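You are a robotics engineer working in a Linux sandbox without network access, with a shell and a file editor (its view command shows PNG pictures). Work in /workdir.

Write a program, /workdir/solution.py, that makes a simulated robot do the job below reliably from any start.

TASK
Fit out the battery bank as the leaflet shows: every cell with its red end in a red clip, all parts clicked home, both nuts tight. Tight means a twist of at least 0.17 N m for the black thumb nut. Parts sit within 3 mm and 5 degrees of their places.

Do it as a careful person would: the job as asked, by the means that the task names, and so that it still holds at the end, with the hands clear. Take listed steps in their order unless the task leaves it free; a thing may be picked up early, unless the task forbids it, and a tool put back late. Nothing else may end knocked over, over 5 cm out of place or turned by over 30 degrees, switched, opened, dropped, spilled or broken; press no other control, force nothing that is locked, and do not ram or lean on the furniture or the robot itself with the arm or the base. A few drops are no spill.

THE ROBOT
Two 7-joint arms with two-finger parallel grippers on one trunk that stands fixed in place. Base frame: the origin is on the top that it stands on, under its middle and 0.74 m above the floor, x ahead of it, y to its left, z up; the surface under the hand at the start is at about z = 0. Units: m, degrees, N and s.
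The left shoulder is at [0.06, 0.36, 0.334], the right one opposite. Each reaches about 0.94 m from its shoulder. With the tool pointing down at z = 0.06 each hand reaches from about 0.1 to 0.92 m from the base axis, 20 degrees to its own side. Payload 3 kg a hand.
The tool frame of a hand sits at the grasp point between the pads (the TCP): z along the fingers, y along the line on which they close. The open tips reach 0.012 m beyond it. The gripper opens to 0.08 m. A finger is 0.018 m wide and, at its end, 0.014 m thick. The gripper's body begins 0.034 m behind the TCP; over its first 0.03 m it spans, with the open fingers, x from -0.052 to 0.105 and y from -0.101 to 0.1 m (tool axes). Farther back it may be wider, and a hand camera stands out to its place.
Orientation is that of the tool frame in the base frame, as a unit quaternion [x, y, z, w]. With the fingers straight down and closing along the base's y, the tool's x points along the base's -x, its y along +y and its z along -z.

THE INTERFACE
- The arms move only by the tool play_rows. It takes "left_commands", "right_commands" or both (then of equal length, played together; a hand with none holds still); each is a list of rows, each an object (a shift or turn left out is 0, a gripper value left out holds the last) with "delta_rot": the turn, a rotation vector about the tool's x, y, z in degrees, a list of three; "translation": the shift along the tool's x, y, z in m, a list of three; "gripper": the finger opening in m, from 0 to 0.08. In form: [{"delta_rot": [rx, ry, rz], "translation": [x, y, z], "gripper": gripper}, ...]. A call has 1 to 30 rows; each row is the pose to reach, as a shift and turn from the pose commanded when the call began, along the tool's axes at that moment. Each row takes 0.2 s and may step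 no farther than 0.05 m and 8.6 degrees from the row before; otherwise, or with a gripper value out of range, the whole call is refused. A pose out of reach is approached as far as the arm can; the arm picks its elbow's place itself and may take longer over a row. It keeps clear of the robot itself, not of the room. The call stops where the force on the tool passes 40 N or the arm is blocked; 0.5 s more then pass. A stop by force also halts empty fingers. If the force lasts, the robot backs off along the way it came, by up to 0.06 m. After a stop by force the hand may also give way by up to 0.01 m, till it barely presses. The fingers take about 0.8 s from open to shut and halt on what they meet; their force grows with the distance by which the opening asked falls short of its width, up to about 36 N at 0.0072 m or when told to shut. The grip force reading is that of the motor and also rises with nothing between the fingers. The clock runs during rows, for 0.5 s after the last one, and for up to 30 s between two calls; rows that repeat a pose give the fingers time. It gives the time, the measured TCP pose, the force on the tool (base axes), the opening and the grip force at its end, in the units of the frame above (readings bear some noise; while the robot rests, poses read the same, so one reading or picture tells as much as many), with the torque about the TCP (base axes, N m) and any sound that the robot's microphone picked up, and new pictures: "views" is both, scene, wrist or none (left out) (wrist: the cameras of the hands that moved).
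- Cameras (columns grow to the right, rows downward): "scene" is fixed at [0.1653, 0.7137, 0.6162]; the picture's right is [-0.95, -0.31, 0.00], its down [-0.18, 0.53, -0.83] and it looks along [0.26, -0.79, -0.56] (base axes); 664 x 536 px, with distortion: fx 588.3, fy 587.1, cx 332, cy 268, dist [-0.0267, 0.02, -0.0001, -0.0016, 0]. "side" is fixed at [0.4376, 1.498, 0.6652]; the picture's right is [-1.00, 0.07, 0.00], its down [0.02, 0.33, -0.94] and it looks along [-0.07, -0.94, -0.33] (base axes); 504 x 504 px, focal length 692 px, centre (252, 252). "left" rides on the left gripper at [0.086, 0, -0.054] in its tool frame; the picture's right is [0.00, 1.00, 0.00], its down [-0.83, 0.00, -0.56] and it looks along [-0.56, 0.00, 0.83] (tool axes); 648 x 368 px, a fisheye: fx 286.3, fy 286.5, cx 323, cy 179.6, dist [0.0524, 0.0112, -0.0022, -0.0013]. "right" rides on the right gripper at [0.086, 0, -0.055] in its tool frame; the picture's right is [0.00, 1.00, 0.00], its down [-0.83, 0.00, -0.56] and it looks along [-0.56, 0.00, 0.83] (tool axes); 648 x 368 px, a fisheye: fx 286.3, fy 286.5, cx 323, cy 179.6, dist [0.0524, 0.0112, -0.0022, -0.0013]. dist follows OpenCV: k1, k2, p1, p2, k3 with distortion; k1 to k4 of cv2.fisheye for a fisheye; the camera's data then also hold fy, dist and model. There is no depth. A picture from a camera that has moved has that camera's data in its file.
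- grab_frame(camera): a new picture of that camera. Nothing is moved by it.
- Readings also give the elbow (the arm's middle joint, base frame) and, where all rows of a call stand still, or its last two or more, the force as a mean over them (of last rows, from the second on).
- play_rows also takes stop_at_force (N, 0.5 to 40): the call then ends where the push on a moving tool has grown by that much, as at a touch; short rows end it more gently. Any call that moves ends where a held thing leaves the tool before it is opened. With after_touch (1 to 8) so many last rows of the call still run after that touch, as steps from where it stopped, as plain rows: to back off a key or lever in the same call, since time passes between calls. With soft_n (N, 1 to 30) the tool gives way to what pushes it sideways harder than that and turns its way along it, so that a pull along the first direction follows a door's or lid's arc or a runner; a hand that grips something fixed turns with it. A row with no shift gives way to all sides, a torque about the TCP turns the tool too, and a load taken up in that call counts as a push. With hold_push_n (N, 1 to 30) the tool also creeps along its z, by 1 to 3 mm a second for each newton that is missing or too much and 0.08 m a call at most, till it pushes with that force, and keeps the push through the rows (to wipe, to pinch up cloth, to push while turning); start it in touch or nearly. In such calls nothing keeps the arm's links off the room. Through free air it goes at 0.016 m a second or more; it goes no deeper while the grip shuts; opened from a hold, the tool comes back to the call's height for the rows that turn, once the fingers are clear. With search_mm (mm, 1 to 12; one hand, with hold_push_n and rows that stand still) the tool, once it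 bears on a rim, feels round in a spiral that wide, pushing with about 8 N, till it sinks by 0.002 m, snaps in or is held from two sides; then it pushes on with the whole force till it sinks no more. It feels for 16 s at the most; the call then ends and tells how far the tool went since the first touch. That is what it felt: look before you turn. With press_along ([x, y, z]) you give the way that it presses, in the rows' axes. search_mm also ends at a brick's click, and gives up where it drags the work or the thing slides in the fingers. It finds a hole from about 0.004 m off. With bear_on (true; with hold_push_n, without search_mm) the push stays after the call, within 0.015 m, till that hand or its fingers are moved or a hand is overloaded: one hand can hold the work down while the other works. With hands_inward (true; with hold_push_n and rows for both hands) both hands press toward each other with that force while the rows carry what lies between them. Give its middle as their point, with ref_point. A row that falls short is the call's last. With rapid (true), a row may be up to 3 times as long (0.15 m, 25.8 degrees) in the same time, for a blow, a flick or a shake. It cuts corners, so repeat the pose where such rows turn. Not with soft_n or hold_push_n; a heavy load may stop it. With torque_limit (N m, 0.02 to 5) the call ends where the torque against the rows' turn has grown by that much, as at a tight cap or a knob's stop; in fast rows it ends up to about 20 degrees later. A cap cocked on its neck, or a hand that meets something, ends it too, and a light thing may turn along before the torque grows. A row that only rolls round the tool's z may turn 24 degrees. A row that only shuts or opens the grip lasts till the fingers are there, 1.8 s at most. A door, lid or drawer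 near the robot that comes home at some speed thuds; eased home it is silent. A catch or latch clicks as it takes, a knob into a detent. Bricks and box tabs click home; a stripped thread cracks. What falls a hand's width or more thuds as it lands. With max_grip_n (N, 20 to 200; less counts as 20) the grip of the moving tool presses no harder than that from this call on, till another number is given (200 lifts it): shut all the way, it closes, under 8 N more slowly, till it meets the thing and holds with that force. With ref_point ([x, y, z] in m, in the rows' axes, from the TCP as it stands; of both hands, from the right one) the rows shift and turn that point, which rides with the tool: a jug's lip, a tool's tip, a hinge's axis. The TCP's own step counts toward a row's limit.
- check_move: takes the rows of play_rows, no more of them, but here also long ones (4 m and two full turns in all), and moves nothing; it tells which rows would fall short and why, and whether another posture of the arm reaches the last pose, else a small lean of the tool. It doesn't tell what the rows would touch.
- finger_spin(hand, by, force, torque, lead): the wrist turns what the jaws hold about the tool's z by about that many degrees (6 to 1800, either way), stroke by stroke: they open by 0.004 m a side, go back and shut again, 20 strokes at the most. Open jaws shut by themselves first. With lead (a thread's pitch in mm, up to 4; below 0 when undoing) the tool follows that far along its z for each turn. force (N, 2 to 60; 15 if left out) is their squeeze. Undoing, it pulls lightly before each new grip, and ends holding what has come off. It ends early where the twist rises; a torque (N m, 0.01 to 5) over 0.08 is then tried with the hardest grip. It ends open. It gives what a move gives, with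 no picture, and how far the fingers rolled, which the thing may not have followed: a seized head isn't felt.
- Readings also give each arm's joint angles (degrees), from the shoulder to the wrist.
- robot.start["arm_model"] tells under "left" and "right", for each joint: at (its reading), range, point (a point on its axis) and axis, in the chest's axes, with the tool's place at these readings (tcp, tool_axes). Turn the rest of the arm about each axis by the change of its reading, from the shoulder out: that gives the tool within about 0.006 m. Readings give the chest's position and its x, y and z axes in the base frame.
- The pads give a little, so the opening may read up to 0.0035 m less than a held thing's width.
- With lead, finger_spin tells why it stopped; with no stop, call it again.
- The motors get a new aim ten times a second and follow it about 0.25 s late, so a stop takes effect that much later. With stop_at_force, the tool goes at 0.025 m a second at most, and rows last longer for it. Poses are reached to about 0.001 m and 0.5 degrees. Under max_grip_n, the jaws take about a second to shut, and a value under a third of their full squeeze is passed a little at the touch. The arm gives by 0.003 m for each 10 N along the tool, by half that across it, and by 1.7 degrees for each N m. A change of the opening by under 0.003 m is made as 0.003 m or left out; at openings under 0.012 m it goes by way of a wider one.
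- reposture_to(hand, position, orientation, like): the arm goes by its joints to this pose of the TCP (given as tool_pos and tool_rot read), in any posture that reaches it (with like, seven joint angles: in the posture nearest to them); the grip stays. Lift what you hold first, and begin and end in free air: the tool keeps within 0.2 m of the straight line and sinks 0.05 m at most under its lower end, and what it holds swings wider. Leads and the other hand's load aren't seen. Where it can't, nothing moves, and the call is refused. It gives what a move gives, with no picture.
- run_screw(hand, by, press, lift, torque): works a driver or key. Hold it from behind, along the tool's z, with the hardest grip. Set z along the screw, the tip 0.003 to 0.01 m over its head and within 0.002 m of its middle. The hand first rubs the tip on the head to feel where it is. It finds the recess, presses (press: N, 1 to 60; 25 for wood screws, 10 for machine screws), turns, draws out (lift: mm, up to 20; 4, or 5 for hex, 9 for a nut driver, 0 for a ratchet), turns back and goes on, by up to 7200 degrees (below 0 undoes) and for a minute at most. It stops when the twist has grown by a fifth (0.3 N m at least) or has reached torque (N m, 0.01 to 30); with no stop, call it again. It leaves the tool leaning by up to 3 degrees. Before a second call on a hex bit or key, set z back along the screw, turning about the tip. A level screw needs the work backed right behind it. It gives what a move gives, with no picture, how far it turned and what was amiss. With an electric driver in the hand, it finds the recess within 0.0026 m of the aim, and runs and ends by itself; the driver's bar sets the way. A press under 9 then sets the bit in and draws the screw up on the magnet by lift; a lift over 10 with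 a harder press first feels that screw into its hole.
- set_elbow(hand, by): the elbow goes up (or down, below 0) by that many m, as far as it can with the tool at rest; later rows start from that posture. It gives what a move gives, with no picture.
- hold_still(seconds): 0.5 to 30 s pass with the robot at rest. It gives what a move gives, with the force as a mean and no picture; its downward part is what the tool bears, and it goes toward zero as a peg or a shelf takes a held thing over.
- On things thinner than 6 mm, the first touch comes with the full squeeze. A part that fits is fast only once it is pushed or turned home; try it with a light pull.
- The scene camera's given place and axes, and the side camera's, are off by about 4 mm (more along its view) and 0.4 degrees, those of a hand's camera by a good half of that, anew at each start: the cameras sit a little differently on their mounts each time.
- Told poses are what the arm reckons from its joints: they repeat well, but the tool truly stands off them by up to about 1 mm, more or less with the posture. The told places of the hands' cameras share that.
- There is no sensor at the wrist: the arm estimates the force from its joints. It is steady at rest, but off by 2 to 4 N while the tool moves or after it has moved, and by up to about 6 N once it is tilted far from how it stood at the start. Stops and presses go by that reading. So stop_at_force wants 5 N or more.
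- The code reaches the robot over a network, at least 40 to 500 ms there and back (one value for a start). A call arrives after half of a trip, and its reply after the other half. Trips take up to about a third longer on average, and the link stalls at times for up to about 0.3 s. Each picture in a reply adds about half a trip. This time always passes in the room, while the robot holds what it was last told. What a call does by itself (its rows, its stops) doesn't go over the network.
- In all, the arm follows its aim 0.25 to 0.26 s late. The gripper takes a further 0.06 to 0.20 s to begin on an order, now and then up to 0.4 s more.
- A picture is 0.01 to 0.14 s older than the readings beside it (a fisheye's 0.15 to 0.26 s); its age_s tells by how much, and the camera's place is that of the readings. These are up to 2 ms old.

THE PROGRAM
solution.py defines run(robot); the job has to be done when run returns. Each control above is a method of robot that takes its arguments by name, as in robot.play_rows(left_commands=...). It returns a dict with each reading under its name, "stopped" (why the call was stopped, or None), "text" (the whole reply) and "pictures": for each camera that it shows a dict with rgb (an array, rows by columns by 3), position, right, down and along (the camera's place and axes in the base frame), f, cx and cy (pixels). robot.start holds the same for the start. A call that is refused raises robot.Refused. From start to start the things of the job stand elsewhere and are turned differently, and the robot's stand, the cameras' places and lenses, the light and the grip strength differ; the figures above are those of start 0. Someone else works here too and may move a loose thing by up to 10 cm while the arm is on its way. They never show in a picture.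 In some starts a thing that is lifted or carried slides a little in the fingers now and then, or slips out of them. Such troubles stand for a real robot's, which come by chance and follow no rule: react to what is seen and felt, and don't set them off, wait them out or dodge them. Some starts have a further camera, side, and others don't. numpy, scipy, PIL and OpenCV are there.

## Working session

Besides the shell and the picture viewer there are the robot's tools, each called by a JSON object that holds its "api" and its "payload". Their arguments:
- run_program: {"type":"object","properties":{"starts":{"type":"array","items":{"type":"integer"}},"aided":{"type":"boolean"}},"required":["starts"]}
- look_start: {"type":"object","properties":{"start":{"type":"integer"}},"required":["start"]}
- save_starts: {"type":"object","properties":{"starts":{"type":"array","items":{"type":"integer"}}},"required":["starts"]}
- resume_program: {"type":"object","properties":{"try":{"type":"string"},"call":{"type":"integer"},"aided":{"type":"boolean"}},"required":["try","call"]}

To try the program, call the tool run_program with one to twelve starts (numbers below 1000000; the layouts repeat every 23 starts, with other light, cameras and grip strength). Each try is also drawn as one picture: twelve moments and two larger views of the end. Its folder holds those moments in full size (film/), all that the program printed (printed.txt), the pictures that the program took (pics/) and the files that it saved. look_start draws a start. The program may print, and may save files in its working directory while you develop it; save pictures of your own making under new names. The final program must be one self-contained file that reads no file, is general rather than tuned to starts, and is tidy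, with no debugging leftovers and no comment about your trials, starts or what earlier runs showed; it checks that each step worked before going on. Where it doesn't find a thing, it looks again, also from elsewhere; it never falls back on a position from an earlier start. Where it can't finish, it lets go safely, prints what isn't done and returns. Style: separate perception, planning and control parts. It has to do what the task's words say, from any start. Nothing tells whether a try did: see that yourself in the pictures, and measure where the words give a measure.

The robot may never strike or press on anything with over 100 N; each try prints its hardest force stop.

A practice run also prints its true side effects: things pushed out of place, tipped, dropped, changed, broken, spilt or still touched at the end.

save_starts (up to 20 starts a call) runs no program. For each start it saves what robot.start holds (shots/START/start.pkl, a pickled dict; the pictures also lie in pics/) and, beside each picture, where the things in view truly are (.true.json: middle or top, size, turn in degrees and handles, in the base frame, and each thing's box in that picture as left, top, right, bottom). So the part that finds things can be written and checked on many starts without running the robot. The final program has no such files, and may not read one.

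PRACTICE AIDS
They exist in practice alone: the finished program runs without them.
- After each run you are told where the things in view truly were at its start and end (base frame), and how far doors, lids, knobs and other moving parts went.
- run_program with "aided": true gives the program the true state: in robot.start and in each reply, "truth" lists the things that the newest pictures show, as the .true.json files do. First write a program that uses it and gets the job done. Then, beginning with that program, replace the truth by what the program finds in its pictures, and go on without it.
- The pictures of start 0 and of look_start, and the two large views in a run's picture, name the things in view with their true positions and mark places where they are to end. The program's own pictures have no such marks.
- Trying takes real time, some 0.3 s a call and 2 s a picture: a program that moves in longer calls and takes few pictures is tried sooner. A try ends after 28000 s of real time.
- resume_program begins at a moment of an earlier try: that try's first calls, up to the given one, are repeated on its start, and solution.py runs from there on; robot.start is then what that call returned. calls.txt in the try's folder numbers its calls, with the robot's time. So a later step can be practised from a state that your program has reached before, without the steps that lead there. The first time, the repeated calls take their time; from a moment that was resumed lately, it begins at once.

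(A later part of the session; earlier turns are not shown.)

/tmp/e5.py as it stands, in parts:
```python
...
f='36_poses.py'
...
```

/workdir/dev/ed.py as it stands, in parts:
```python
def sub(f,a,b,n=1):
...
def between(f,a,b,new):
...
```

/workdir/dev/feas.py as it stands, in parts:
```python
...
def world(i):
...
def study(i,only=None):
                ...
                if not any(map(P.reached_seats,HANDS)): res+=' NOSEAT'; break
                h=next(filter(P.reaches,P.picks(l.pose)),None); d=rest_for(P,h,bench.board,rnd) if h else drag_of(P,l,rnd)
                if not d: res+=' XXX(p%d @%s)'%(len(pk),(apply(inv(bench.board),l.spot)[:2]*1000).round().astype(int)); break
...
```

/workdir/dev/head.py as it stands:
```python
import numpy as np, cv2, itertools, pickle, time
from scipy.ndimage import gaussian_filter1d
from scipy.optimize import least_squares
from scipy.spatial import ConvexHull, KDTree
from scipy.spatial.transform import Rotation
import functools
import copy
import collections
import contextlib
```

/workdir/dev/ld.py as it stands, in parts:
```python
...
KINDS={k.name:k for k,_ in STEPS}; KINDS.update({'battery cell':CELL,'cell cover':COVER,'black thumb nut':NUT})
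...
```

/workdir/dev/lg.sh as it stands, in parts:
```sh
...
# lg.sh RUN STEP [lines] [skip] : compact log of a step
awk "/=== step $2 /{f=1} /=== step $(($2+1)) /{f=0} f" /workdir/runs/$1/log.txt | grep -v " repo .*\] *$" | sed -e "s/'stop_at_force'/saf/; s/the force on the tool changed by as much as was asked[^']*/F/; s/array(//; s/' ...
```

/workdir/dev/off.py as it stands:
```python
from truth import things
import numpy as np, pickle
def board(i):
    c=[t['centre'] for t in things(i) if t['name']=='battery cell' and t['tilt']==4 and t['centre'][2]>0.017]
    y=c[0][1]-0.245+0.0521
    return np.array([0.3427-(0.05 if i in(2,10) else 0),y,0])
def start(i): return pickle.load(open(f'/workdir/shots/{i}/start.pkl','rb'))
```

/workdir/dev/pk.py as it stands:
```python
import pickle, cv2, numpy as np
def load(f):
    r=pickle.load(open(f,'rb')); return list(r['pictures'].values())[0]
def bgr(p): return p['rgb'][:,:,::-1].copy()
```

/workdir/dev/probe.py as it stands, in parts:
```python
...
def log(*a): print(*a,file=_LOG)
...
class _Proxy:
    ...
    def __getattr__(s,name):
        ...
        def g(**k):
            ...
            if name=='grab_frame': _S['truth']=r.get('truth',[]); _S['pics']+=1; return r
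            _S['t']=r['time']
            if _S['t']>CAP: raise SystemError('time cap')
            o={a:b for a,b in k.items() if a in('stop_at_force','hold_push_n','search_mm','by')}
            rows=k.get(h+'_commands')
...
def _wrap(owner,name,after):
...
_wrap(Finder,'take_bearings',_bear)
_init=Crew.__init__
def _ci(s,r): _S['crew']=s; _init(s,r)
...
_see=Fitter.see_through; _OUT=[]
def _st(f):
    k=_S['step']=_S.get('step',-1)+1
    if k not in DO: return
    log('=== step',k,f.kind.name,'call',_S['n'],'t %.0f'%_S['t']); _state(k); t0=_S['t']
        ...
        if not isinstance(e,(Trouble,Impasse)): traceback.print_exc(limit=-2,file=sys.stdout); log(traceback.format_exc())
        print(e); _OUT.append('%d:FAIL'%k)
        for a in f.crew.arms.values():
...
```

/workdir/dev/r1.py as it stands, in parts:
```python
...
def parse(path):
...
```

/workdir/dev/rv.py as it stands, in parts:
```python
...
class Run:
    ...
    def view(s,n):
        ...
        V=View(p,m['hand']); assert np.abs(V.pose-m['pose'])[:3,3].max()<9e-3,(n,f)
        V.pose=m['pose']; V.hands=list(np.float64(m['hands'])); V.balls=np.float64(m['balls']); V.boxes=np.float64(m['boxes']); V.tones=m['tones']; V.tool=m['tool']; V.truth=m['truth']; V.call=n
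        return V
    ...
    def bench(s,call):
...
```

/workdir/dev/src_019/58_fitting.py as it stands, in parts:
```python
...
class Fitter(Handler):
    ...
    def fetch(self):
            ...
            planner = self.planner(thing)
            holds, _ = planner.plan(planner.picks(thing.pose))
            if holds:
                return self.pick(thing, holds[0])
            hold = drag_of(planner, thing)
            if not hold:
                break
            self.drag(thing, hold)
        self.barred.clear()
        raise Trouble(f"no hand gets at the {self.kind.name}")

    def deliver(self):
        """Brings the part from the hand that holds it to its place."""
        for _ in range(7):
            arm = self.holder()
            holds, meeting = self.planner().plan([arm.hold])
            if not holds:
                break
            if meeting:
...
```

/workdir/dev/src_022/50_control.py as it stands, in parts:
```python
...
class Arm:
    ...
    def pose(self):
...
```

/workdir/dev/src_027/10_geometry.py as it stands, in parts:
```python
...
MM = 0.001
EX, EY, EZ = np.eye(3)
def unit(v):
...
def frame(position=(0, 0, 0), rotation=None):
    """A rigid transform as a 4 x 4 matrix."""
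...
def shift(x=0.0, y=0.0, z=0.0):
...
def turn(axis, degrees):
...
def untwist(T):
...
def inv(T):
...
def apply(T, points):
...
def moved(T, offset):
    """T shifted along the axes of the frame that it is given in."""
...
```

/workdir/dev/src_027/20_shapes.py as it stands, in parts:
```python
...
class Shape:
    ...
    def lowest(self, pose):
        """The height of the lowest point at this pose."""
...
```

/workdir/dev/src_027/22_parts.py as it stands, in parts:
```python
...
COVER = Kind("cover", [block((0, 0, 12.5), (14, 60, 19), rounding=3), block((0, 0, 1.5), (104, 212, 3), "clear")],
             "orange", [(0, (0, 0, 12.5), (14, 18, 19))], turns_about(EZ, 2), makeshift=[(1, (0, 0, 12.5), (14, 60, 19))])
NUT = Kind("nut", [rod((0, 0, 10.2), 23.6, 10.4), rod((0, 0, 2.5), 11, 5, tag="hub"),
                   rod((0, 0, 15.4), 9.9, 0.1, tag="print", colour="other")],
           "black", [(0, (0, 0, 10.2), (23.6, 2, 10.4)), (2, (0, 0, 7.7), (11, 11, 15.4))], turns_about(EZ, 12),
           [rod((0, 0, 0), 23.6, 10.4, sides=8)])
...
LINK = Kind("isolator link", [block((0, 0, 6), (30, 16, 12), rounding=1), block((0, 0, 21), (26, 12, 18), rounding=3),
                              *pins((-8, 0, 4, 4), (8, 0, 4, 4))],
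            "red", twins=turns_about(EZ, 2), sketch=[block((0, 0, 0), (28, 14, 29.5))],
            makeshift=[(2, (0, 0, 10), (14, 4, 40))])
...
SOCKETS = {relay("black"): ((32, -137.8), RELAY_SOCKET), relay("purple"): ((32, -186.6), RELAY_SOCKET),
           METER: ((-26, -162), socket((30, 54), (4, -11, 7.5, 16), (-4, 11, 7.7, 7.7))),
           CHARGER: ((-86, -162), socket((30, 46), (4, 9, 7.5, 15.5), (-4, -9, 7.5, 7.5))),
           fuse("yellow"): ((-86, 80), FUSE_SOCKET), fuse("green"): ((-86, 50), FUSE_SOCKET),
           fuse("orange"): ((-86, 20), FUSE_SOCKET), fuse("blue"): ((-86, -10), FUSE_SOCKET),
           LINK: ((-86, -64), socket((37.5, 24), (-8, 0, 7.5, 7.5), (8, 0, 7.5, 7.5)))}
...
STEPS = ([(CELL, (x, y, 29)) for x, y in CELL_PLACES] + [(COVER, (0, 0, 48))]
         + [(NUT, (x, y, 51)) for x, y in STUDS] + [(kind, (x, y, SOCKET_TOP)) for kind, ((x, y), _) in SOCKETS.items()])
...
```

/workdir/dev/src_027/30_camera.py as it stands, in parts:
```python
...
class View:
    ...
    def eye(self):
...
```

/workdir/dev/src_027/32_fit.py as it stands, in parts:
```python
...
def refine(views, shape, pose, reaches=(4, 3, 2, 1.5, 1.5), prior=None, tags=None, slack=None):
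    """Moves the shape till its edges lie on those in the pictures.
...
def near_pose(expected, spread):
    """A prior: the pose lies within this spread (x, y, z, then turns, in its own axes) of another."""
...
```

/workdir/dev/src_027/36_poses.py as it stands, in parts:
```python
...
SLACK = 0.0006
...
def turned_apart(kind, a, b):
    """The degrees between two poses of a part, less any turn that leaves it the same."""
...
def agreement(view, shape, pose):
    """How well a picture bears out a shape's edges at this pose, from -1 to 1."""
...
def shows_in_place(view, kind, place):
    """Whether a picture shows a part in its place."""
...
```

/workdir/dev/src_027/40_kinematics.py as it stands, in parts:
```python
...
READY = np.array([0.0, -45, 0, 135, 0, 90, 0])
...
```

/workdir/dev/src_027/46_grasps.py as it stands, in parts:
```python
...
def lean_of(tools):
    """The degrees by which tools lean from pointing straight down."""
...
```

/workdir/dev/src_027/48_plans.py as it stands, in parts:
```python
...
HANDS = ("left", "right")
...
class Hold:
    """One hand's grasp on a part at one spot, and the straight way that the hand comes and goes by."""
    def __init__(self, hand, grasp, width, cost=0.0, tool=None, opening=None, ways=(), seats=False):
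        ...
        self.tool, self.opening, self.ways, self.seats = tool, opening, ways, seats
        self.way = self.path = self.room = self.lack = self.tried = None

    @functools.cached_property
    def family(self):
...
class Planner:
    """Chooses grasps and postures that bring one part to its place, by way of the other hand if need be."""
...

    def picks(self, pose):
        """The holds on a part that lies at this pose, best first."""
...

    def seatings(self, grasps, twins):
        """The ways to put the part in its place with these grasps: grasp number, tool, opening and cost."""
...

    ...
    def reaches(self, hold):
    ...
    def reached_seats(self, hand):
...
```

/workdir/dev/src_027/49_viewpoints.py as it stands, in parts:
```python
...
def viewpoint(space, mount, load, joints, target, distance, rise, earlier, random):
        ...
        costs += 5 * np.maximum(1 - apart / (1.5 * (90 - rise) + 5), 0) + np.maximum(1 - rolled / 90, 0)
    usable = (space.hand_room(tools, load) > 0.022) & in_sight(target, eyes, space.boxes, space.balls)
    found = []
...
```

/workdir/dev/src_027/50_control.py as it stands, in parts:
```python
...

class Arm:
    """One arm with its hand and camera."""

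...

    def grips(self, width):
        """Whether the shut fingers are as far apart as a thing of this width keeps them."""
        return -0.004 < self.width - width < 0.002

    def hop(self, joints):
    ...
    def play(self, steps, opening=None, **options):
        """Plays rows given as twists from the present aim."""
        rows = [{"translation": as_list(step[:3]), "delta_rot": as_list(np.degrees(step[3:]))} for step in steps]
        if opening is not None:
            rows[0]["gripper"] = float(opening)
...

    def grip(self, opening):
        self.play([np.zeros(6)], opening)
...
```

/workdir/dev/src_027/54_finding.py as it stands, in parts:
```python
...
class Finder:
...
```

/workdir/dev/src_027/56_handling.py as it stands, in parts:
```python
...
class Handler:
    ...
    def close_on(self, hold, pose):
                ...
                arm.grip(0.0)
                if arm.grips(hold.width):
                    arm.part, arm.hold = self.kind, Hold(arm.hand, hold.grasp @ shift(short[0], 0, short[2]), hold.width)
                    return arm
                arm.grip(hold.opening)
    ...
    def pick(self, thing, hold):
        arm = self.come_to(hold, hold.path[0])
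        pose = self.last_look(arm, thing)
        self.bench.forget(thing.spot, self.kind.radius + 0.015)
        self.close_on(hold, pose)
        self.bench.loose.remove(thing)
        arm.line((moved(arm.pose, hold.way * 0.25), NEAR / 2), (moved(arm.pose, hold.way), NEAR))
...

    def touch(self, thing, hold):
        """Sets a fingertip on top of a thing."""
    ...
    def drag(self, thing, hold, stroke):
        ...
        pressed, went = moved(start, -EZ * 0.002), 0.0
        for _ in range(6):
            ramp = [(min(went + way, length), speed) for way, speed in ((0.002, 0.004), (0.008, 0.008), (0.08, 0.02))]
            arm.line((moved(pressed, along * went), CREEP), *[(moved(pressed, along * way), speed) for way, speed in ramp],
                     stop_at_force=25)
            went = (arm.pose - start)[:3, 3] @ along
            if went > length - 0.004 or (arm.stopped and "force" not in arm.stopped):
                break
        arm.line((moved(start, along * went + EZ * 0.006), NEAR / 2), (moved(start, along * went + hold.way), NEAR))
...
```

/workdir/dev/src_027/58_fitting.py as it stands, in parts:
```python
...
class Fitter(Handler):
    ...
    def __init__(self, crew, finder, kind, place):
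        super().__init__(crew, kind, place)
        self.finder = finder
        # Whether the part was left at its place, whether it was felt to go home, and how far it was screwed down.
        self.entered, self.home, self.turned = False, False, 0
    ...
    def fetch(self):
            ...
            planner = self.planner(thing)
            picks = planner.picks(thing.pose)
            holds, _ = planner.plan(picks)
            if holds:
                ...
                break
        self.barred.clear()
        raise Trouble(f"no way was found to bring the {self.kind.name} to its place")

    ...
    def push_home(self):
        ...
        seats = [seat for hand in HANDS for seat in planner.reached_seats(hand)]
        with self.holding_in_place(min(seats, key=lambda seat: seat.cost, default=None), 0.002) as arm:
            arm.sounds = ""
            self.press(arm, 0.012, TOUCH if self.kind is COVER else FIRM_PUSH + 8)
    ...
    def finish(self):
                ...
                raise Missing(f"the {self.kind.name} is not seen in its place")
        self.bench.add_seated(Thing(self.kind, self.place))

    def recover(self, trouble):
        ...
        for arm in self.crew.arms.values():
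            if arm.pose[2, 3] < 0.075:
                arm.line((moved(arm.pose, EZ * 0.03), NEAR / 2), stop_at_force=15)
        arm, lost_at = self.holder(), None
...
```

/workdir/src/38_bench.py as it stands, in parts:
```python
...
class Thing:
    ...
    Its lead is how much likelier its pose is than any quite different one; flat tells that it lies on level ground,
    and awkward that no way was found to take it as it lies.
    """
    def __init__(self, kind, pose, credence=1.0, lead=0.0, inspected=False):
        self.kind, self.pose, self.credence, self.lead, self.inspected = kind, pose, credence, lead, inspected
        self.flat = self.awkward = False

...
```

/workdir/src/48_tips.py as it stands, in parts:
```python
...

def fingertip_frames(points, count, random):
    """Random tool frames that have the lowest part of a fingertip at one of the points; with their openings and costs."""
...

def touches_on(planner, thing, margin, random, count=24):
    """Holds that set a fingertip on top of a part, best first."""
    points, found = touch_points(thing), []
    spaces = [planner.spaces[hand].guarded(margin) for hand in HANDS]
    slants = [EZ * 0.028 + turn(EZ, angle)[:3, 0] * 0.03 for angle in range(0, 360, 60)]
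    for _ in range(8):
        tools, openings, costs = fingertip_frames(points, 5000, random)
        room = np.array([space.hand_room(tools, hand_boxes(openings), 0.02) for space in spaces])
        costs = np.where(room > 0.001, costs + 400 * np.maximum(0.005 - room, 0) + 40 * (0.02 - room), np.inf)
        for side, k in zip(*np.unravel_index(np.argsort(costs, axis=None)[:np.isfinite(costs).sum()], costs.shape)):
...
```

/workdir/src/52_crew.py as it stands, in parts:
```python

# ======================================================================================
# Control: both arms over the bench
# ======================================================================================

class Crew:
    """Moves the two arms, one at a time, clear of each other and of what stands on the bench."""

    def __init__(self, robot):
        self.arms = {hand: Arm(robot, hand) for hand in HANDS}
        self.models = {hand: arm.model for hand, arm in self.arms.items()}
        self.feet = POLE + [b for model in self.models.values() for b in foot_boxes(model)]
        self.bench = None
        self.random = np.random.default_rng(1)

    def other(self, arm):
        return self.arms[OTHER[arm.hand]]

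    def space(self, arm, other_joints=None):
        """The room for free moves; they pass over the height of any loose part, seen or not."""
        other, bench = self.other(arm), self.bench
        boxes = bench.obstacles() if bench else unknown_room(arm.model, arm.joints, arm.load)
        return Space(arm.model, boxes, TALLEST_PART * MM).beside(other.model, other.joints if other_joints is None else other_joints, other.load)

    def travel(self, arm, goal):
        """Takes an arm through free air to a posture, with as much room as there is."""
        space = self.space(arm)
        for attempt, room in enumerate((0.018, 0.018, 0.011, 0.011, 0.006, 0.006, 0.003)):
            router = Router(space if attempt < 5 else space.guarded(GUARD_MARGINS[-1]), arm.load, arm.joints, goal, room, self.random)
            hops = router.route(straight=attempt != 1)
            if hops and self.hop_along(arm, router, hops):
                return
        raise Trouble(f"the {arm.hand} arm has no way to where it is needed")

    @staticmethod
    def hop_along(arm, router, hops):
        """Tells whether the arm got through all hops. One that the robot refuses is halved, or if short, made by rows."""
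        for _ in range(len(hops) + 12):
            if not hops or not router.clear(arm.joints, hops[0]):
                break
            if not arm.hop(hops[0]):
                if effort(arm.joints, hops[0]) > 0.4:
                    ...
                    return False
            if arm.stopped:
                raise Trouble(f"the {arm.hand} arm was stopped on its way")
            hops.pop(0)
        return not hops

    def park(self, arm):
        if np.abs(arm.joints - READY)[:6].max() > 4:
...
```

```bash
cd /workdir/dev; sed -i 's/in_sight(target, eyes, space.boxes, space.balls)/in_sight(target, eyes, space.boxes, np.r_[space.column, space.other_balls])/' ../src/49_viewpoints.py; cat > z36.py <<'EOF'
from feas import *
from ld import _M
for i,name in ((4,'yellow fuse'),(3,'green fuse'),(12,'orange fuse')):
    b=world(i); kind=KINDS[name]; th=next(t for t in b.loose if t.kind is kind); pl=next(p for k,p in STEPS if k is kind)
    P=Planner(_M,b.obstacles(th),{h:READY for h in HANDS},kind,b.board@shift(*np.array(pl)*MM))
    print(i,(th.spot*1000).round(),(apply(inv(b.board),th.spot)*1000).round())
    for m in GUARD_MARGINS[:3]:
        t=time.time(); T=touches_on(P,th,m,np.random.default_rng(0)); print('  ',m,len(T),collections.Counter(h.hand for h in T),[int(lean_of(h.tool)) for h in T[:8]],'%.0fs'%(time.time()-t))
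    rnd=np.random.default_rng(0); tools,op,c=fingertip_frames(touch_points(th),40000,rnd)
    for hand in HANDS:
        sp=P.spaces[hand].guarded(0.006); R=sp.hand_rooms(tools,hand_boxes(op),0.02); ok=R.min(1)>0.001
        print('  ',hand,(R>0.001).sum(0),ok.sum(),np.percentile(lean_of(tools[ok]),[0,50,100]) if ok.any() else '')
EOF
export OMP_NUM_THREADS=1 OPENBLAS_NUM_THREADS=1; python z36.py
```

```text
4 [ 192. -359.    4.] [-150. -112.    5.]
   0.012 13 Counter({'left': 7, 'right': 6}) [25, 19, 19, 19, 22, 41, 36, 42] 4s
   0.006 20 Counter({'right': 13, 'left': 7}) [25, 19, 19, 19, 11, 37, 36, 22] 4s
   0.0 24 Counter({'right': 19, 'left': 5}) [25, 14, 8, 14, 11, 19, 19, 11] 4s
   left [11561 25396  3267] 12 [23.1967 33.6808 43.9582]
   right [11561 25396  3807] 32 [14.3896 30.5638 43.9582]
3 [ 148. -434.    5.] [-194.  -87.    4.]
   0.012 0 Counter() [] 3s
   0.006 4 Counter({'right': 4}) [48, 44, 48, 46] 3s
   0.0 24 Counter({'right': 24}) [44, 36, 48, 44, 48, 48, 47, 52] 4s
   left [17020 25396  1554] 2 [48.1255 48.3128 48.5001]
   right [17020 25396  2035] 3 [48.1255 48.5001 48.5001]
12 [  94. -469.    5.] [-247. -421.    4.]
   0.012 0 Counter() [] 3s
   0.006 0 Counter() [] 3s
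   0.0 0 Counter() [] 3s
   left [20085 25396  1514] 14 [28.2614 49.1176 58.5261]
   right [20085 25396  1940] 45 [24.3116 45.2818 58.5261]
```

```bash
cd /workdir/dev; cat > z37.py <<'EOF'
from rv import *
for name in sys.argv[1:]:
    r=Run(name); calls=[x[2] for x in r.rec if x[0]=='seen']
    for call in calls[-3:]:
        b=r.bench(call); V=r.view(call); out=[]
        for th in [t for t in b.seated if t.kind in SOCKETS]:
            k=b.seated.index(th); b.seated.remove(th); b.furnish(V); V.cache={}
            ok=shows_in_place(V,th.kind,th.pose)
            pose,(seen,)=refine([V],th.kind.shape,th.pose,(4,3,2,1.5),near_pose(th.pose,[0.002]*3+[0.05]*3),slack=SLACK)
            out.append('%s %s d%.1f a%.0f q%.2f r%.0f'%(th.kind.name[:2]+th.kind.name.split()[-1][:1],'Y' if ok else 'N',np.linalg.norm(apply(pose-th.pose,th.kind.middle))*1000,turned_apart(th.kind,pose,th.pose),agreement(V,th.kind.shape,seen),np.linalg.norm(V.eye-th.spot)*1000))
            b.seated.insert(k,th)
        print(name,call,' | '.join(out))
EOF
export OMP_NUM_THREADS=1 OPENBLAS_NUM_THREADS=1; python z37.py 027_start27 027_start40 027_start36
```

```text
027_start27 986 blr N d0.0 a0 q0.00 r195 | pur N d0.0 a0 q0.00 r236 | vom Y d1.3 a4 q0.81 r216 | chm N d1.2 a4 q0.11 r230 | yef Y d0.7 a1 q0.79 r154 | grf Y d0.3 a2 q0.61 r144 | orf Y d0.5 a1 q0.88 r141
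027_start27 1046 blr N d0.0 a0 q0.00 r168 | pur N d0.0 a0 q0.00 r207 | vom Y d1.2 a2 q0.91 r189 | chm N d0.7 a6 q-0.07 r206 | yef Y d0.9 a1 q0.73 r165 | grf Y d0.6 a1 q0.54 r151 | orf Y d0.6 a1 q0.70 r142 | blf Y d0.3 a2 q0.64 r138
027_start27 1089 blr N d0.0 a0 q0.00 r130 | pur N d0.0 a0 q0.00 r162 | vom Y d0.7 a1 q0.89 r148 | chm N d1.2 a3 q-0.13 r170 | yef Y d0.9 a1 q0.87 r201 | grf Y d0.9 a0 q0.74 r180 | orf Y d0.8 a1 q0.78 r163 | blf Y d0.5 a1 q0.62 r149
027_start40 682 blr N d0.1 a0 q-0.17 r199 | pur N d0.0 a0 q0.00 r239 | vom Y d1.4 a2 q0.86 r214 | chm Y d0.6 a1 q0.85 r224 | yef Y d1.0 a1 q0.82 r145 | grf Y d0.6 a1 q0.86 r135 | orf Y d0.5 a2 q0.82 r131
027_start40 748 blr N d0.6 a0 q-0.16 r179 | pur N d0.0 a0 q0.00 r202 | vom N d0.0 a0 q0.00 r163 | chm N d0.0 a0 q0.00 r151 | yef Y d0.8 a1 q0.73 r194 | grf Y d1.8 a2 q0.54 r171 | orf Y d0.5 a2 q0.60 r151 | blf Y d0.1 a2 q0.86 r135
027_start40 808 blr N d0.0 a0 q0.00 r238 | pur Y d0.9 a1 q0.76 r258 | vom Y d0.5 a1 q0.84 r210 | chm Y d1.2 a5 q0.68 r180 | yef Y d0.5 a2 q0.84 r206 | grf Y d0.3 a1 q0.89 r187 | orf Y d0.1 a1 q0.83 r170 | blf Y d0.5 a1 q0.85 r158
027_start36 666 blr N d0.0 a0 q0.00 r192 | pur N d0.0 a0 q0.00 r234 | vom Y d0.5 a2 q0.44 r214 | chm Y d0.6 a1 q0.73 r229 | yef Y d0.9 a1 q0.82 r149 | grf Y d0.7 a1 q0.55 r140 | orf Y d0.7 a1 q0.86 r137
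027_start36 712 blr N d0.3 a0 q-0.33 r168 | pur N d0.0 a0 q0.00 r208 | vom Y d0.6 a1 q0.91 r190 | chm Y d0.8 a1 q0.78 r207 | yef Y d1.1 a1 q0.86 r162 | grf Y d1.3 a1 q0.68 r148 | orf Y d0.8 a1 q0.74 r140 | blf Y d0.9 a1 q0.73 r137
027_start36 749 blr Y d1.4 a5 q0.70 r232 | pur Y d1.4 a1 q0.81 r271 | vom Y d0.9 a2 q0.36 r230 | chm Y d0.7 a3 q0.67 r221 | yef N d0.0 a0 q0.00 r102 | grf N d0.0 a0 q0.00 r94 | orf Y d0.5 a0 q0.66 r95 | blf Y d0.8 a1 q0.76 r105
```

```bash
cd /workdir/dev; python - <<'EOF'
from ed import *
# --- touches: resampling
between('48_tips.py','def fingertip_frames(','def touches_on(','''def fingertip_frames(points, draws):
    """Tool frames that have the lowest part of a fingertip at one of the points; with their openings and costs.

    Each draw is a yaw, a pitch and a roll (degrees), whether the hand is open, and the number of a point.
    """
    pitch, roll = np.round(np.clip(draws[:, 1:3], (-64, -36), (64, 36)).T / 4) * 4
    tools = np.tile(np.eye(4), (len(draws), 1, 1))
    tools[:, :3, :3] = Rotation.from_euler("ZYX", np.c_[draws[:, 0], 180 + pitch, roll], degrees=True).as_matrix()
    openings, chosen = FULL_OPENING * (roll != 0) * draws[:, 3], points[draws[:, 4].astype(int)]
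    corners = np.c_[np.sign(tools[:, 2, :2].round(6)) * np.c_[np.full(len(draws), 0.009), 0.014 + openings / 2],
                    np.full(len(draws), -FINGER_REACH)]
    tools[:, :3, 3] = chosen + np.einsum("nij,nj->ni", tools[:, :3, :3], corners)
    return tools, openings, lean_of(tools) / 15 + 1.5 * (openings > 0) + 150 * np.linalg.norm(chosen - points[0], axis=1)


def fingertip_draws(count, points, random):
    """Random ways to hold a fingertip to a part; some are nearly upright and on its middle."""
    wild = np.arange(count) > count / 8
    leans = random.uniform(-1, 1, (count, 2)) * (64, 36) * np.where(wild, 1, 0.2)[:, None]
    return np.c_[random.uniform(0, 360, count), leans, random.random(count) < 0.6, random.integers(len(points), size=count) * wild]


''')
sub('48_tips.py','''    """Holds that set a fingertip on top of a part, best first."""
    points, found = touch_points(thing), []''','''    """Holds that set a fingertip on top of a part, best first; each round also tries near the roomiest of the last."""
    points, found, roomiest = touch_points(thing), [], np.zeros((0, 5))''')
sub('48_tips.py','''    for _ in range(8):
        tools, openings, costs = fingertip_frames(points, 5000, random)
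        room = np.array([space.hand_room(tools, hand_boxes(openings), 0.02) for space in spaces])
''','''    for _ in range(6):
        near = np.repeat(roomiest, 6, 0)
        draws = np.r_[fingertip_draws(4000, points, random), near + random.normal(size=near.shape) * (7, 5, 4, 0, 0)]
        tools, openings, costs = fingertip_frames(points, draws)
        room = np.array([space.hand_room(tools, hand_boxes(openings), 0.02) for space in spaces])
        roomiest = draws[np.argsort(0.008 * random.random(len(draws)) - np.minimum(room.max(0), 0.002))[:150]]
''')
# --- skewed picks
sub('48_plans.py','''        self.way = self.path = self.room = self.lack = self.tried = None
''','''        self.way = self.path = self.room = self.lack = self.tried = None
        self.skew = 0
''')
between('48_plans.py','    def picks(self, pose):','    def seatings(','''    def picks(self, pose, skew=0):
        """The holds on a part that lies at this pose, best first; a hand that comes askew by some degrees turns the part."""
        tools = moved(pose, EZ * max(-self.kind.shape.lowest(pose), 0)) @ self.grasps.frames
        tools[:, :3, :3] = turn(EZ, skew)[:3, :3] @ tools[:, :3, :3]
        keep = (lean_of(tools) < 66) & (np.abs(tools[:, 2, 1]) < 0.6)
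        keep[keep] = floor_gaps(placed(hand_boxes(self.grasps.widths[keep]), tools[keep])) > 0.0008
        if skew:
            turned = tools[keep] @ np.linalg.inv(self.grasps.frames[keep])
            keep[keep] = least_gaps(placed(np.array(self.kind.shape.boxes(np.eye(4))), turned), self.boxes) > 0.001
        grasps, tools = self.grasps[keep], tools[keep]
        spares = (0.024, 0.017) if skew else (0.016, 0.010, 0.0065, 0.004, 0.003)
        openings, tight = self.openings(tools, grasps.widths, spares, 0.0002, 0.003)
        costs = grasps.costs + (lean_of(tools) / 35) ** 2 + 4 * np.abs(tools[:, 2, 1]) + tight
        holds = [Hold(hand, grasps.frames[k], grasps.widths[k], costs[k], tools[k], openings[k],
                      [unit(EZ * up - tools[k, :3, 2]) * self.HOVER for up in ((100, 0.5) if abs(tools[k, 2, 1]) < 0.1 else (0,))])
                 for k in np.argsort(costs) if openings[k] for hand in HANDS]
        for hold in holds:
            hold.skew = skew
        return holds

    def any_pick(self, pose):
        """A hold that just lifts a part off the bench, askew if it has to be."""
        return next((hold for skew in (0, 10, -10, 20, -20) for hold in self.picks(pose, skew) if self.reaches(hold)), None)

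''')
# --- control
sub('50_control.py','''    def grips(self, width):
        """Whether the shut fingers are as far apart as a thing of this width keeps them."""
        return -0.004 < self.width - width < 0.002
''','''    def grips(self, width, skew=0):
        """Whether the shut fingers are as far apart as a thing of this width keeps them, if it is askew by no more degrees."""
        return -0.004 < self.width - width < 0.002 + 0.0005 * abs(skew)
''')
sub('50_control.py','''        rows = [{"translation": as_list(step[:3]), "delta_rot": as_list(np.degrees(step[3:]))} for step in steps]
        if opening''','''        rows = as_rows(steps)
        if opening''')
sub('50_control.py','''class Arm:''','''def as_rows(steps):
    return [{"translation": as_list(step[:3]), "delta_rot": as_list(np.degrees(step[3:]))} for step in steps]


class Arm:''')
sub('50_control.py','''    def grip(self, opening):''','''    def would_follow(self, tools):
        """Asks the robot, without moving, whether it would let the tool go through these frames from here."""
        rows = as_rows(untwist(inv(self.aim) @ tool) for tool in tools)
        return "hand would fall short: row" not in self.robot.check_move(**{self.hand + "_commands": rows})["text"]

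    def grip(self, opening):''')
sub('52_crew.py','''    @staticmethod
    def hop_along(arm, router, hops):''','''    def hop_along(self, arm, router, hops):''')
sub('52_crew.py','''            if arm.stopped:
                raise Trouble(f"the {arm.hand} arm was stopped on its way")
''','''            if arm.stopped:
                self.note_knock(arm)
                raise Trouble(f"the {arm.hand} arm was stopped on its way")
''')
sub('52_crew.py','''    def park(self, arm):''','''    def note_knock(self, arm):
        """If a hand has run into something, the seated parts near it are no longer trusted."""
        for thing in self.bench.seated if self.bench and "force" in arm.stopped else ():
            thing.knocked |= least_gaps(placed(arm.load, arm.pose[None]), np.array(thing.boxes()))[0] < 0.02

    def park(self, arm):''')
sub('38_bench.py','''    and awkward that no way was found to take it as it lies.''','''    awkward that no way was found to take it as it lies, and knocked that a hand may have run into it.''')
sub('38_bench.py','self.flat = self.awkward = False','self.flat = self.awkward = self.knocked = False')
sub('56_handling.py','''                if arm.grips(hold.width):
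                    arm.part, arm.hold = self.kind, Hold(arm.hand, hold.grasp @ shift(short[0], 0, short[2]), hold.width)
''','''                if arm.grips(hold.width, hold.skew):
                    width = max(hold.width, arm.width) if hold.skew else hold.width
                    arm.part, arm.hold = self.kind, Hold(arm.hand, hold.grasp @ shift(short[0], 0, short[2]), width)
''')
sub('56_handling.py','''        pose = self.last_look(arm, thing)
        self.bench.forget(thing.spot, self.kind.radius + 0.015)
        self.close_on(hold, pose)
''','''        tool = frame(apply(self.last_look(arm, thing), hold.grasp[:3, 3]), hold.tool[:3, :3])
        self.bench.forget(thing.spot, self.kind.radius + 0.015)
        self.close_on(hold, tool @ inv(hold.grasp))
''')
between('56_handling.py','    def touch(self, thing, hold):',None,'''    def touch(self, arm, thing, hold):
        """Sets a fingertip on top of a thing."""
        tool = moved(hold.tool, (self.last_look(arm, thing) - thing.pose)[:3, 3])
        with self.trying(hold):
            arm.line((moved(tool, hold.way * 0.5), NEAR), (moved(tool, EZ * 0.005), NEAR / 2), stop_at_force=TOUCH)
            if not arm.stopped:
                arm.line((moved(tool, -EZ * 0.006), CREEP), stop_at_force=TOUCH - 1)
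            if "force" not in arm.stopped or np.linalg.norm((arm.pose - tool)[:3, 3]) > 0.006:
                arm.line((moved(tool, hold.way), NEAR))
                raise Trouble(f"the {arm.hand} hand did not come to rest on the {thing.kind.name}")

    def drag(self, arm, thing, hold, stroke):
        """Draws a part over the bench under a fingertip, in pieces that each start gently."""
        self.touch(arm, thing, hold)
        start, along, length = arm.pose, unit(stroke), np.linalg.norm(stroke)
        pressed, went = moved(start, -EZ * 0.002), 0.0
        for _ in range(6):
            ramp = [(min(went + way, length), speed) for way, speed in ((0.002, 0.004), (0.008, 0.008), (0.08, 0.02))]
            arm.line((moved(pressed, along * went), CREEP), *[(moved(pressed, along * way), speed) for way, speed in ramp],
                     stop_at_force=25)
            self.crew.note_knock(arm)
            went = (arm.pose - start)[:3, 3] @ along
            if went > length - 0.004 or (arm.stopped and "force" not in arm.stopped):
                break
        self.bench.forget(thing.spot + along * went / 2, abs(went) / 2 + thing.kind.radius + 0.015)
        thing.pose = moved(thing.pose, along * went)
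        for end in (moved(start, along * went), start):
            if not arm.line((moved(end, EZ * 0.006), NEAR / 2), (moved(end, hold.way), NEAR)):
                break

    def draw_out(self, thing):
        """Draws a part toward the open by a stroke that the robot allows; tells whether one was found."""
        for _ in range(6):
            hold, stroke = drag_of(self.planner(thing), thing, self.crew.random) or (None, None)
            if not hold:
                break
            arm = self.come_to(hold, hold.path[0])
            if arm.would_follow([moved(tool, -EZ * 0.002) for tool in (moved(hold.tool, hold.way / 2), *stroke_frames(hold, stroke))]):
                self.drag(arm, thing, hold, stroke)
                return True
            self.barred.add(hold.family)
        return False
''')
between('58_fitting.py','            picks = planner.picks(thing.pose)\n','        self.barred.clear()\n        raise Trouble(f"no way was found','''            holds, _ = planner.plan(planner.picks(thing.pose))
            if holds:
                return self.pick(thing, holds[0])
            if not any(map(planner.reached_seats, HANDS)):
                break
            thing.awkward = True
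            if any(other.kind is self.kind and other.credence > 0.5 and not other.awkward for other in self.bench.loose):
                continue
            hold = planner.any_pick(thing.pose)
            if hold:
                self.pick(thing, hold)
                self.set_down(self.holder())
            elif self.draw_out(thing):
                thing.awkward = False
            else:
                break
''')
sub('58_fitting.py','''        self.finder = finder
''','''        self.finder, self.seated = finder, Thing(kind, place)
''')
sub('58_fitting.py','''        self.bench.add_seated(Thing(self.kind, self.place))
''','''        self.bench.add_seated(self.seated)

    def review(self):
        """Makes sure that a part is still in its place; one that a hand may have run into gets another push."""
        self.bench.seated.remove(self.seated)
        if self.seated.knocked:
            self.seated.knocked = False
            with contextlib.suppress(Trouble):
                self.push_home()
        self.see_through()
''')
sub('58_fitting.py','''            if arm.pose[2, 3] < 0.075:
''','''            if arm.pose[2, 3] < 0.075 and self.crew.space(arm).hand_rooms(arm.pose[None], arm.load)[0, :2].min() < 0.004:
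''')
open('/workdir/src/60_job.py','w').write('''

# ======================================================================================
# The job
# ======================================================================================

# How near to an arm's axis (m) a part lies too close for any grasp.
CORNER = 0.165


def places(bench):
    return [(kind, bench.board @ frame(np.array(place) * MM)) for kind, place in STEPS]


def clear_corners(crew, finder):
    """Draws parts that lie close by an arm's foot into the open, while the bare board leaves the hands most room."""
    def cornered(thing):
        return any(np.linalg.norm((thing.spot - model.shoulder)[:2]) < CORNER for model in crew.models.values())

    for _ in range(6):
        thing = next((t for t in crew.bench.loose if cornered(t) and t.credence > 0.5 and not t.awkward), None)
        thing = thing and finder.inspect(thing)
        if thing and cornered(thing):
            thing.awkward = True
            with contextlib.suppress(Trouble):
                if Handler(crew, thing.kind, dict(places(crew.bench))[thing.kind]).draw_out(thing):
                    finder.inspect(thing)


def fit_out(crew, finder, done):
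    """Takes the leaflet's steps in their order. Parts are checked again after a knock, and before the cover or the link goes on."""
    exposed = []
    for kind, place in places(crew.bench):
        for earlier in exposed if kind in (COVER, LINK) else ():
            earlier.review()
        fitter = Fitter(crew, finder, kind, place)
        fitter.see_through()
        done.append(kind)
        exposed = [] if kind in (COVER, NUT) else exposed + [fitter]
        for earlier in exposed:
            if earlier.seated.knocked:
                earlier.review()


def run(robot):
    crew, done = Crew(robot), []
    finder = Finder(crew)
    try:
        finder.take_bearings()
        clear_corners(crew, finder)
        fit_out(crew, finder, done)
        print("All parts are in their places and both nuts are tight.")
    except (Trouble, Impasse) as reason:
        print(f"Stopped: {reason}. Not done: " + ", ".join(kind.name for kind, _ in STEPS[len(done):]) + ".")
    for arm in crew.arms.values():
        with contextlib.suppress(Trouble):
            crew.park(arm)
''')
EOF
sed -i 's/h=next(filter(P.reaches,P.picks(l.pose)),None)/h=P.any_pick(l.pose)/' feas.py
sed -i 's/rnd=np.random.default_rng(0); tools,op,c=.*/continue/' z36.py
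export OMP_NUM_THREADS=1 OPENBLAS_NUM_THREADS=1; (python z35.py 4:0,1,2,3,4,5,13 11:0,1,2,3,4,5 > /tmp/a1.txt 2>&1 &); python z36.py; sleep 25; cat /tmp/a1.txt
```

```text
4 [ 192. -359.    4.] [-150. -112.    5.]
   0.012 24 Counter({'left': 16, 'right': 8}) [21, 19, 19, 19, 29, 23, 23, 16] 2s
   0.006 24 Counter({'right': 13, 'left': 11}) [17, 23, 23, 23, 23, 21, 32, 25] 2s
   0.0 24 Counter({'right': 21, 'left': 3}) [11, 11, 19, 8, 16, 19, 8, 11] 2s
3 [ 148. -434.    5.] [-194.  -87.    4.]
   0.012 4 Counter({'right': 4}) [44, 44, 44, 46] 4s
   0.006 24 Counter({'right': 24}) [40, 48, 48, 41, 36, 47, 44, 48] 2s
   0.0 24 Counter({'right': 24}) [40, 40, 48, 44, 44, 48, 47, 42] 2s
12 [  94. -469.    5.] [-247. -421.    4.]
   0.012 0 Counter() [] 5s
   0.006 0 Counter() [] 8s
   0.0 0 Counter() [] 10s
     yellow fuse  12:0 6:8 ('right', 14, 0.08, [-46, 20, 49, 165, 155, -2, 56], [-4, -11]) 17s
     yellow fuse  12:0 6:4 0:24 ('right', 11, 0.08, [29, 20, -21, 165, 155, -3, 21], [9, -108]) 21s
```

```bash
cd /workdir/dev; export OMP_NUM_THREADS=1 OPENBLAS_NUM_THREADS=1; cat > z38.py <<'EOF'
from feas import *
from ld import _M
for i in (0,1,4,3,9,2,10):
    b=world(i); b.loose=[]; out=[]
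    for n,(kind,pl) in enumerate(STEPS):
        if kind in (COVER,NUT): continue
        b.seated=[Thing(k,b.board@shift(*np.array(p)*MM)) for m,(k,p) in enumerate(STEPS[:6] if n<6 else STEPS) if m!=n]
        place=reachable_pose(_M,b.obstacles(),kind,b.board@shift(*np.array(pl)*MM))
        P=Planner(_M,b.obstacles(),{h:READY for h in HANDS},kind,place); out.append(sum(len(P.reached_seats(h)) for h in HANDS))
    print(i,out,flush=True)
EOF
python z38.py; cat /tmp/a1.txt
```

```text
0 [96, 96, 96, 96, 96, 96, 96, 96, 96, 96, 96, 96, 96, 96, 96]
1 [96, 96, 96, 96, 96, 96, 96, 96, 96, 96, 96, 96, 96, 96, 96]
4 [92, 84, 96, 96, 96, 96, 96, 58, 77, 49, 96, 96, 96, 73, 63]
3 [88, 65, 68, 64, 75, 96, 48, 48, 48, 48, 67, 61, 48, 45, 24]
9 [48, 48, 48, 70, 58, 68, 48, 48, 48, 48, 48, 21, 32, 48, 48]
2 [0, 48, 92, 86, 72, 96, 96, 48, 51, 48, 52, 58, 40, 9, 18]
10 [21, 28, 56, 0, 40, 96, 48, 48, 48, 48, 11, 7, 7, 7, 35]
     yellow fuse  12:0 6:8 ('right', 14, 0.08, [-46, 20, 49, 165, 155, -2, 56], [-4, -11]) 17s
     yellow fuse  12:0 6:4 0:24 ('right', 11, 0.08, [29, 20, -21, 165, 155, -3, 21], [9, -108]) 21s
4 cec:<372 stage[-153  188] r7/0> yef:<131 r14o:12 r11o:108 stage[-230 -440] rl15/0>[60]
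11 cec:<649 stage[210 201] lr7/0>[17]
```

```bash
cd /workdir/dev; python - <<'EOF'
from ed import *
sub('58_fitting.py','''        with self.holding_in_place(min(seats, key=lambda seat: seat.cost, default=None), 0.002) as arm:
''','''        if self.home and not seats:
            return
        with self.holding_in_place(min(seats, key=lambda seat: seat.cost, default=None), 0.002) as arm:
''')
p='/workdir/dev/probe.py'; s=open(p).read()
s=s.replace("            _S['t']=r['time']\n","            if name=='check_move': log('  #%d check'%_S['n'],r['text'][:150]); return r\n            _S['t']=r['time']\n")
s=s.replace("    k=_S['step']=_S.get('step',-1)+1\n","    if f.entered: log('--- review',f.kind.name); return _see(f)\n    k=_S['step']=_S.get('step',-1)+1\n")
s=s.replace("print(e); _OUT.append('%d:FAIL'%k)","print(e); _OUT.append('%d:FAIL'%k); f.review=lambda:None")
s=s.replace("_init=Crew.__init__","""def _knock(r,t,c,arm):
    if 'force' in arm.stopped: log('KNOCK',[x.kind.name for x in c.bench.seated if x.knocked] if c.bench else '')
_wrap(Crew,'note_knock',_knock)
def _any(r,t,p,pose): log('any pick',r and (r.hand,r.skew,lean_of(r.tool).round(),round(r.opening*1000)),'%.1fs'%t)
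_wrap(Planner,'any_pick',_any)
def _tch(r,t,p,th,m,rnd): log('touches',m,len(r),'%.1fs'%t)
_wrap(globals(),'touches_on',_tch)
_init=Crew.__init__""")
open(p,'w').write(s)
EOF
cat head.py; cat pb.sh; cat > build.py <<'EOF'
"""Builds the tidy single-file solution.py from src."""
import glob,re,sys
HEAD='''"""Fits out the battery bank as the leaflet shows, with two arms and their hand cameras.

Perception fits models of the board and the parts to the hand cameras' pictures. Planning chooses grasps, passes from
hand to hand, strokes that draw a part out of a corner, and ways clear of the room. Control carries them out, and
checks each step by feel, by ear and by eye.
"""

import collections
import contextlib
import copy
import functools
import itertools

import cv2
import numpy as np
from scipy.ndimage import gaussian_filter1d
from scipy.optimize import least_squares
from scipy.spatial import ConvexHull, KDTree
from scipy.spatial.transform import Rotation
'''
parts=[HEAD]+[open(f).read() for f in sorted(glob.glob('/workdir/src/[1-8]*.py'))]
text='\n\n\n'.join(p.strip('\n') for p in parts)+'\n'
open(sys.argv[1] if len(sys.argv)>1 else '/workdir/solution.py','w').write(text)
print(len(text.split('\n')),'lines, longest',max(map(len,text.split('\n'))))
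EOF
python build.py /tmp/final.py; python -m pyflakes /tmp/final.py 2>&1 | head; python -c "import ast,sys; ast.parse(open('/tmp/final.py').read())"; grep -n "time\.\|pickle\|print(" /tmp/final.py
```

```text
import numpy as np, cv2, itertools, pickle, time
from scipy.ndimage import gaussian_filter1d
from scipy.optimize import least_squares
from scipy.spatial import ConvexHull, KDTree
from scipy.spatial.transform import Rotation
import functools
import copy
import collections
import contextlib
#!/bin/bash
# pb.sh "DO-expression" GO_ON : practice build with tracer
cd /workdir; (cat dev/head.py src/[1-8]*.py; echo; echo "DO=list(${1:-range(18)}); GO_ON=${2:-0}; CAP=${CAP:-2400}"; cat dev/probe.py $3) > solution.py; python -m pyflakes solution.py 2>/dev/null | head; python -c "import solution"
3151 lines, longest 145
python3.13: No module named pyflakes
1268:                    plan[self.footprint(thing)] = 0
1278:                    plan[self.footprint(thing)] = 0
1280:    def footprint(self, thing):
3088:                print(f"Trying again: {error}.")
3145:        print("All parts are in their places and both nuts are tight.")
3147:        print(f"Stopped: {reason}. Not done: " + ", ".join(kind.name for kind, _ in STEPS[len(done):]) + ".")
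```

```bash
cd /workdir; for r in 027_start40 027_start79 027_start36; do echo "## $r"; tail -1 runs/$r/printed.txt | cut -c1-200; sed -e "s/'stop_at_force'/saf/; s/the force on the tool changed by as much as was asked[^']*/F/; s/array(//; s/'//g; s/  */ /g; s/\[ /[/g; s/np.float64//g" runs/$r/log.txt | grep -B5 "^TROUBLE" | cut -c1-170; done
```

```text
## 027_start40
0:64 1:42 2:36 3:78 4:36 5:36 6:32 7:257 8:266 9:109 10:116 11:103 12:58 13:206 14:80 15:114 16:143 17:131 | t 1992 pics 152 cpu 231
 #555 1444 play r {grip: 40.0} p [39.8 289.6 194.3] f [-3.5 -2. -4.2] w 40.0 
 #556 1446 play r {n: 6, d: [0.3, 1.1, -49.4])} p [56.6 250. 219.4] f [-3. -2. -4.9] w 40.0 
plan yellow fuse 1 [(l, 9, None, False), (l, 9, 19, 0)] 0.0s
 #557 1447 repo r p [97.1 186.9 248.5] f [-2.6 -1.7 -2.9] w 40.0 [-12 -15 10 151 52 64 -93] 
 #558 1450 repo r p [23.4 87.5 491.6] f [0.5 1.4 -0.1] w 40.0 [1 -45 0 135 0 90 -44] 
TROUBLE the left arm has no way to where it is needed 
--
 #706 1758 play l {grip: 0.0} p [38. 278.7 203.7] f [-1.6 2.7 0.9] w 27.8 
 #707 1759 play r {grip: 40.0} p [37.5 248.7 187.3] f [-4.3 -2.4 -2. ] w 39.7 
 #708 1761 play r {n: 6, d: [-0.5, 0.1, -49.9])} p [36.7 198.9 189.2] f [-3.3 -1.7 -2.8] w 39.7 
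plan blue fuse 1 [(l, 29, None, False), (l, 29, 39, 15)] 0.0s
 #709 1764 repo r p [24.2 87. 491.6] f [-1.6 1.5 -2.3] w 39.7 [0 -45 0 135 0 90 12] 
TROUBLE the left arm has no way to where it is needed 
## 027_start79
0:59 1:44 2:44 3:59 4:35 5:170 6:32 7:700 8:316 9:101 10:90 11:47 12:106 13:69 14:188 15:78 16:85 17:124 | t 2423 pics 148 cpu 242
last look green fuse view 722 [0.1 0.4 0. ] q 0.89 err [0. -0.3 -0.5] tilt 90/90
 #723 1970 play r {saf: 8, n: 6, d: [-0.3, 0.4, 50.3])} p [-207.1 -168.1 13.2] f [-0.7 -1.3 0.8] w 45.1 
 #724 1972 play r {grip: 0.0} p [-207.1 -168.1 13.3] f [-0.7 -1.5 1.1] w 28.1 
 #725 1974 play r {n: 7, d: [-0.2, -0.3, -50. ])} p [-207.3 -168. 62.8] f [-2.3 0.3 -0.7] w 28.1 
plan green fuse 28 [(l, 32, 48, 0), (r, 29, None, False)] 1.1s
TROUBLE the right arm has no way to where it is needed 
--
 #734 1996 repo r p [165.8 -78.5 148.7] f [-1.2 0. -0.5] w 28.1 [-2 -3 -15 157 -29 22 -19] 
 #735 1998 repo r p [178.6 170.3 73.1] f [0.9 -0.4 0.1] w 28.1 [22 13 -3 150 3 17 31] 
 #736 2002 play r {saf: 7, n: 17, d: [-0.5, -0.5, 59.6])} p [179.3 168.9 13.8] f [-1.3 1.1 0.2] w 28.1 
 #737 2003 play r {grip: 41.0} p [179.2 168.8 13.8] f [-1.5 1. 0.3] w 41.1 
 #738 2005 play r {n: 8, d: [0.1, -0. , -60. ])} p [179.1 168.8 73.9] f [-0.4 -0.5 -1.5] w 41.1 
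TROUBLE the green fuse could not be brought to its place as it was held 
## 027_start36
0:52 1:37 2:33 3:36 4:49 5:30 6:30 7:250 8:502 9:91 10:76 11:100 12:85 13:83 14:95 15:115 16:101 17:78 | t 1915 pics 148 cpu 205
 #290 731 repo r p [162.3 -389.3 233.3] f [-1.9 -1.8 -1.6] w 22.9 [-6 -3 -4 136 0 58 -152] 
 #291 733 repo r p [252.5 -426.6 74.2] f [-1.9 -2.3 0.2] w 22.9 [-12 27 0 123 2 35 -164] 
 #292 737 play r {saf: 7, n: 17, d: [5.8, -0.4, 59.7])} p [253.1 -427. 14.4] f [-0.8 -1.6 0.5] w 22.9 [-13 35 1 121 3 28 -165] 
 #293 738 play r {grip: 35.6} p [253. -427. 14.4] f [-0.9 -1.6 0.5] w 36.0 [-13 35 1 122 3 28 -165] 
 #294 741 play r {n: 8, d: [-5. , -0.3, -59.8])} p [253.6 -426.6 74.4] f [-1.4 -0.8 -0.6] w 36.0 [-13 27 1 123 2 34 -164] 
TROUBLE the nut could not be brought to its place as it was held 
```

```bash
cd /workdir; cp -r src dev/src_028; CAP=3600 dev/pb.sh "range(18)" 1
```

```text
(no output)
```

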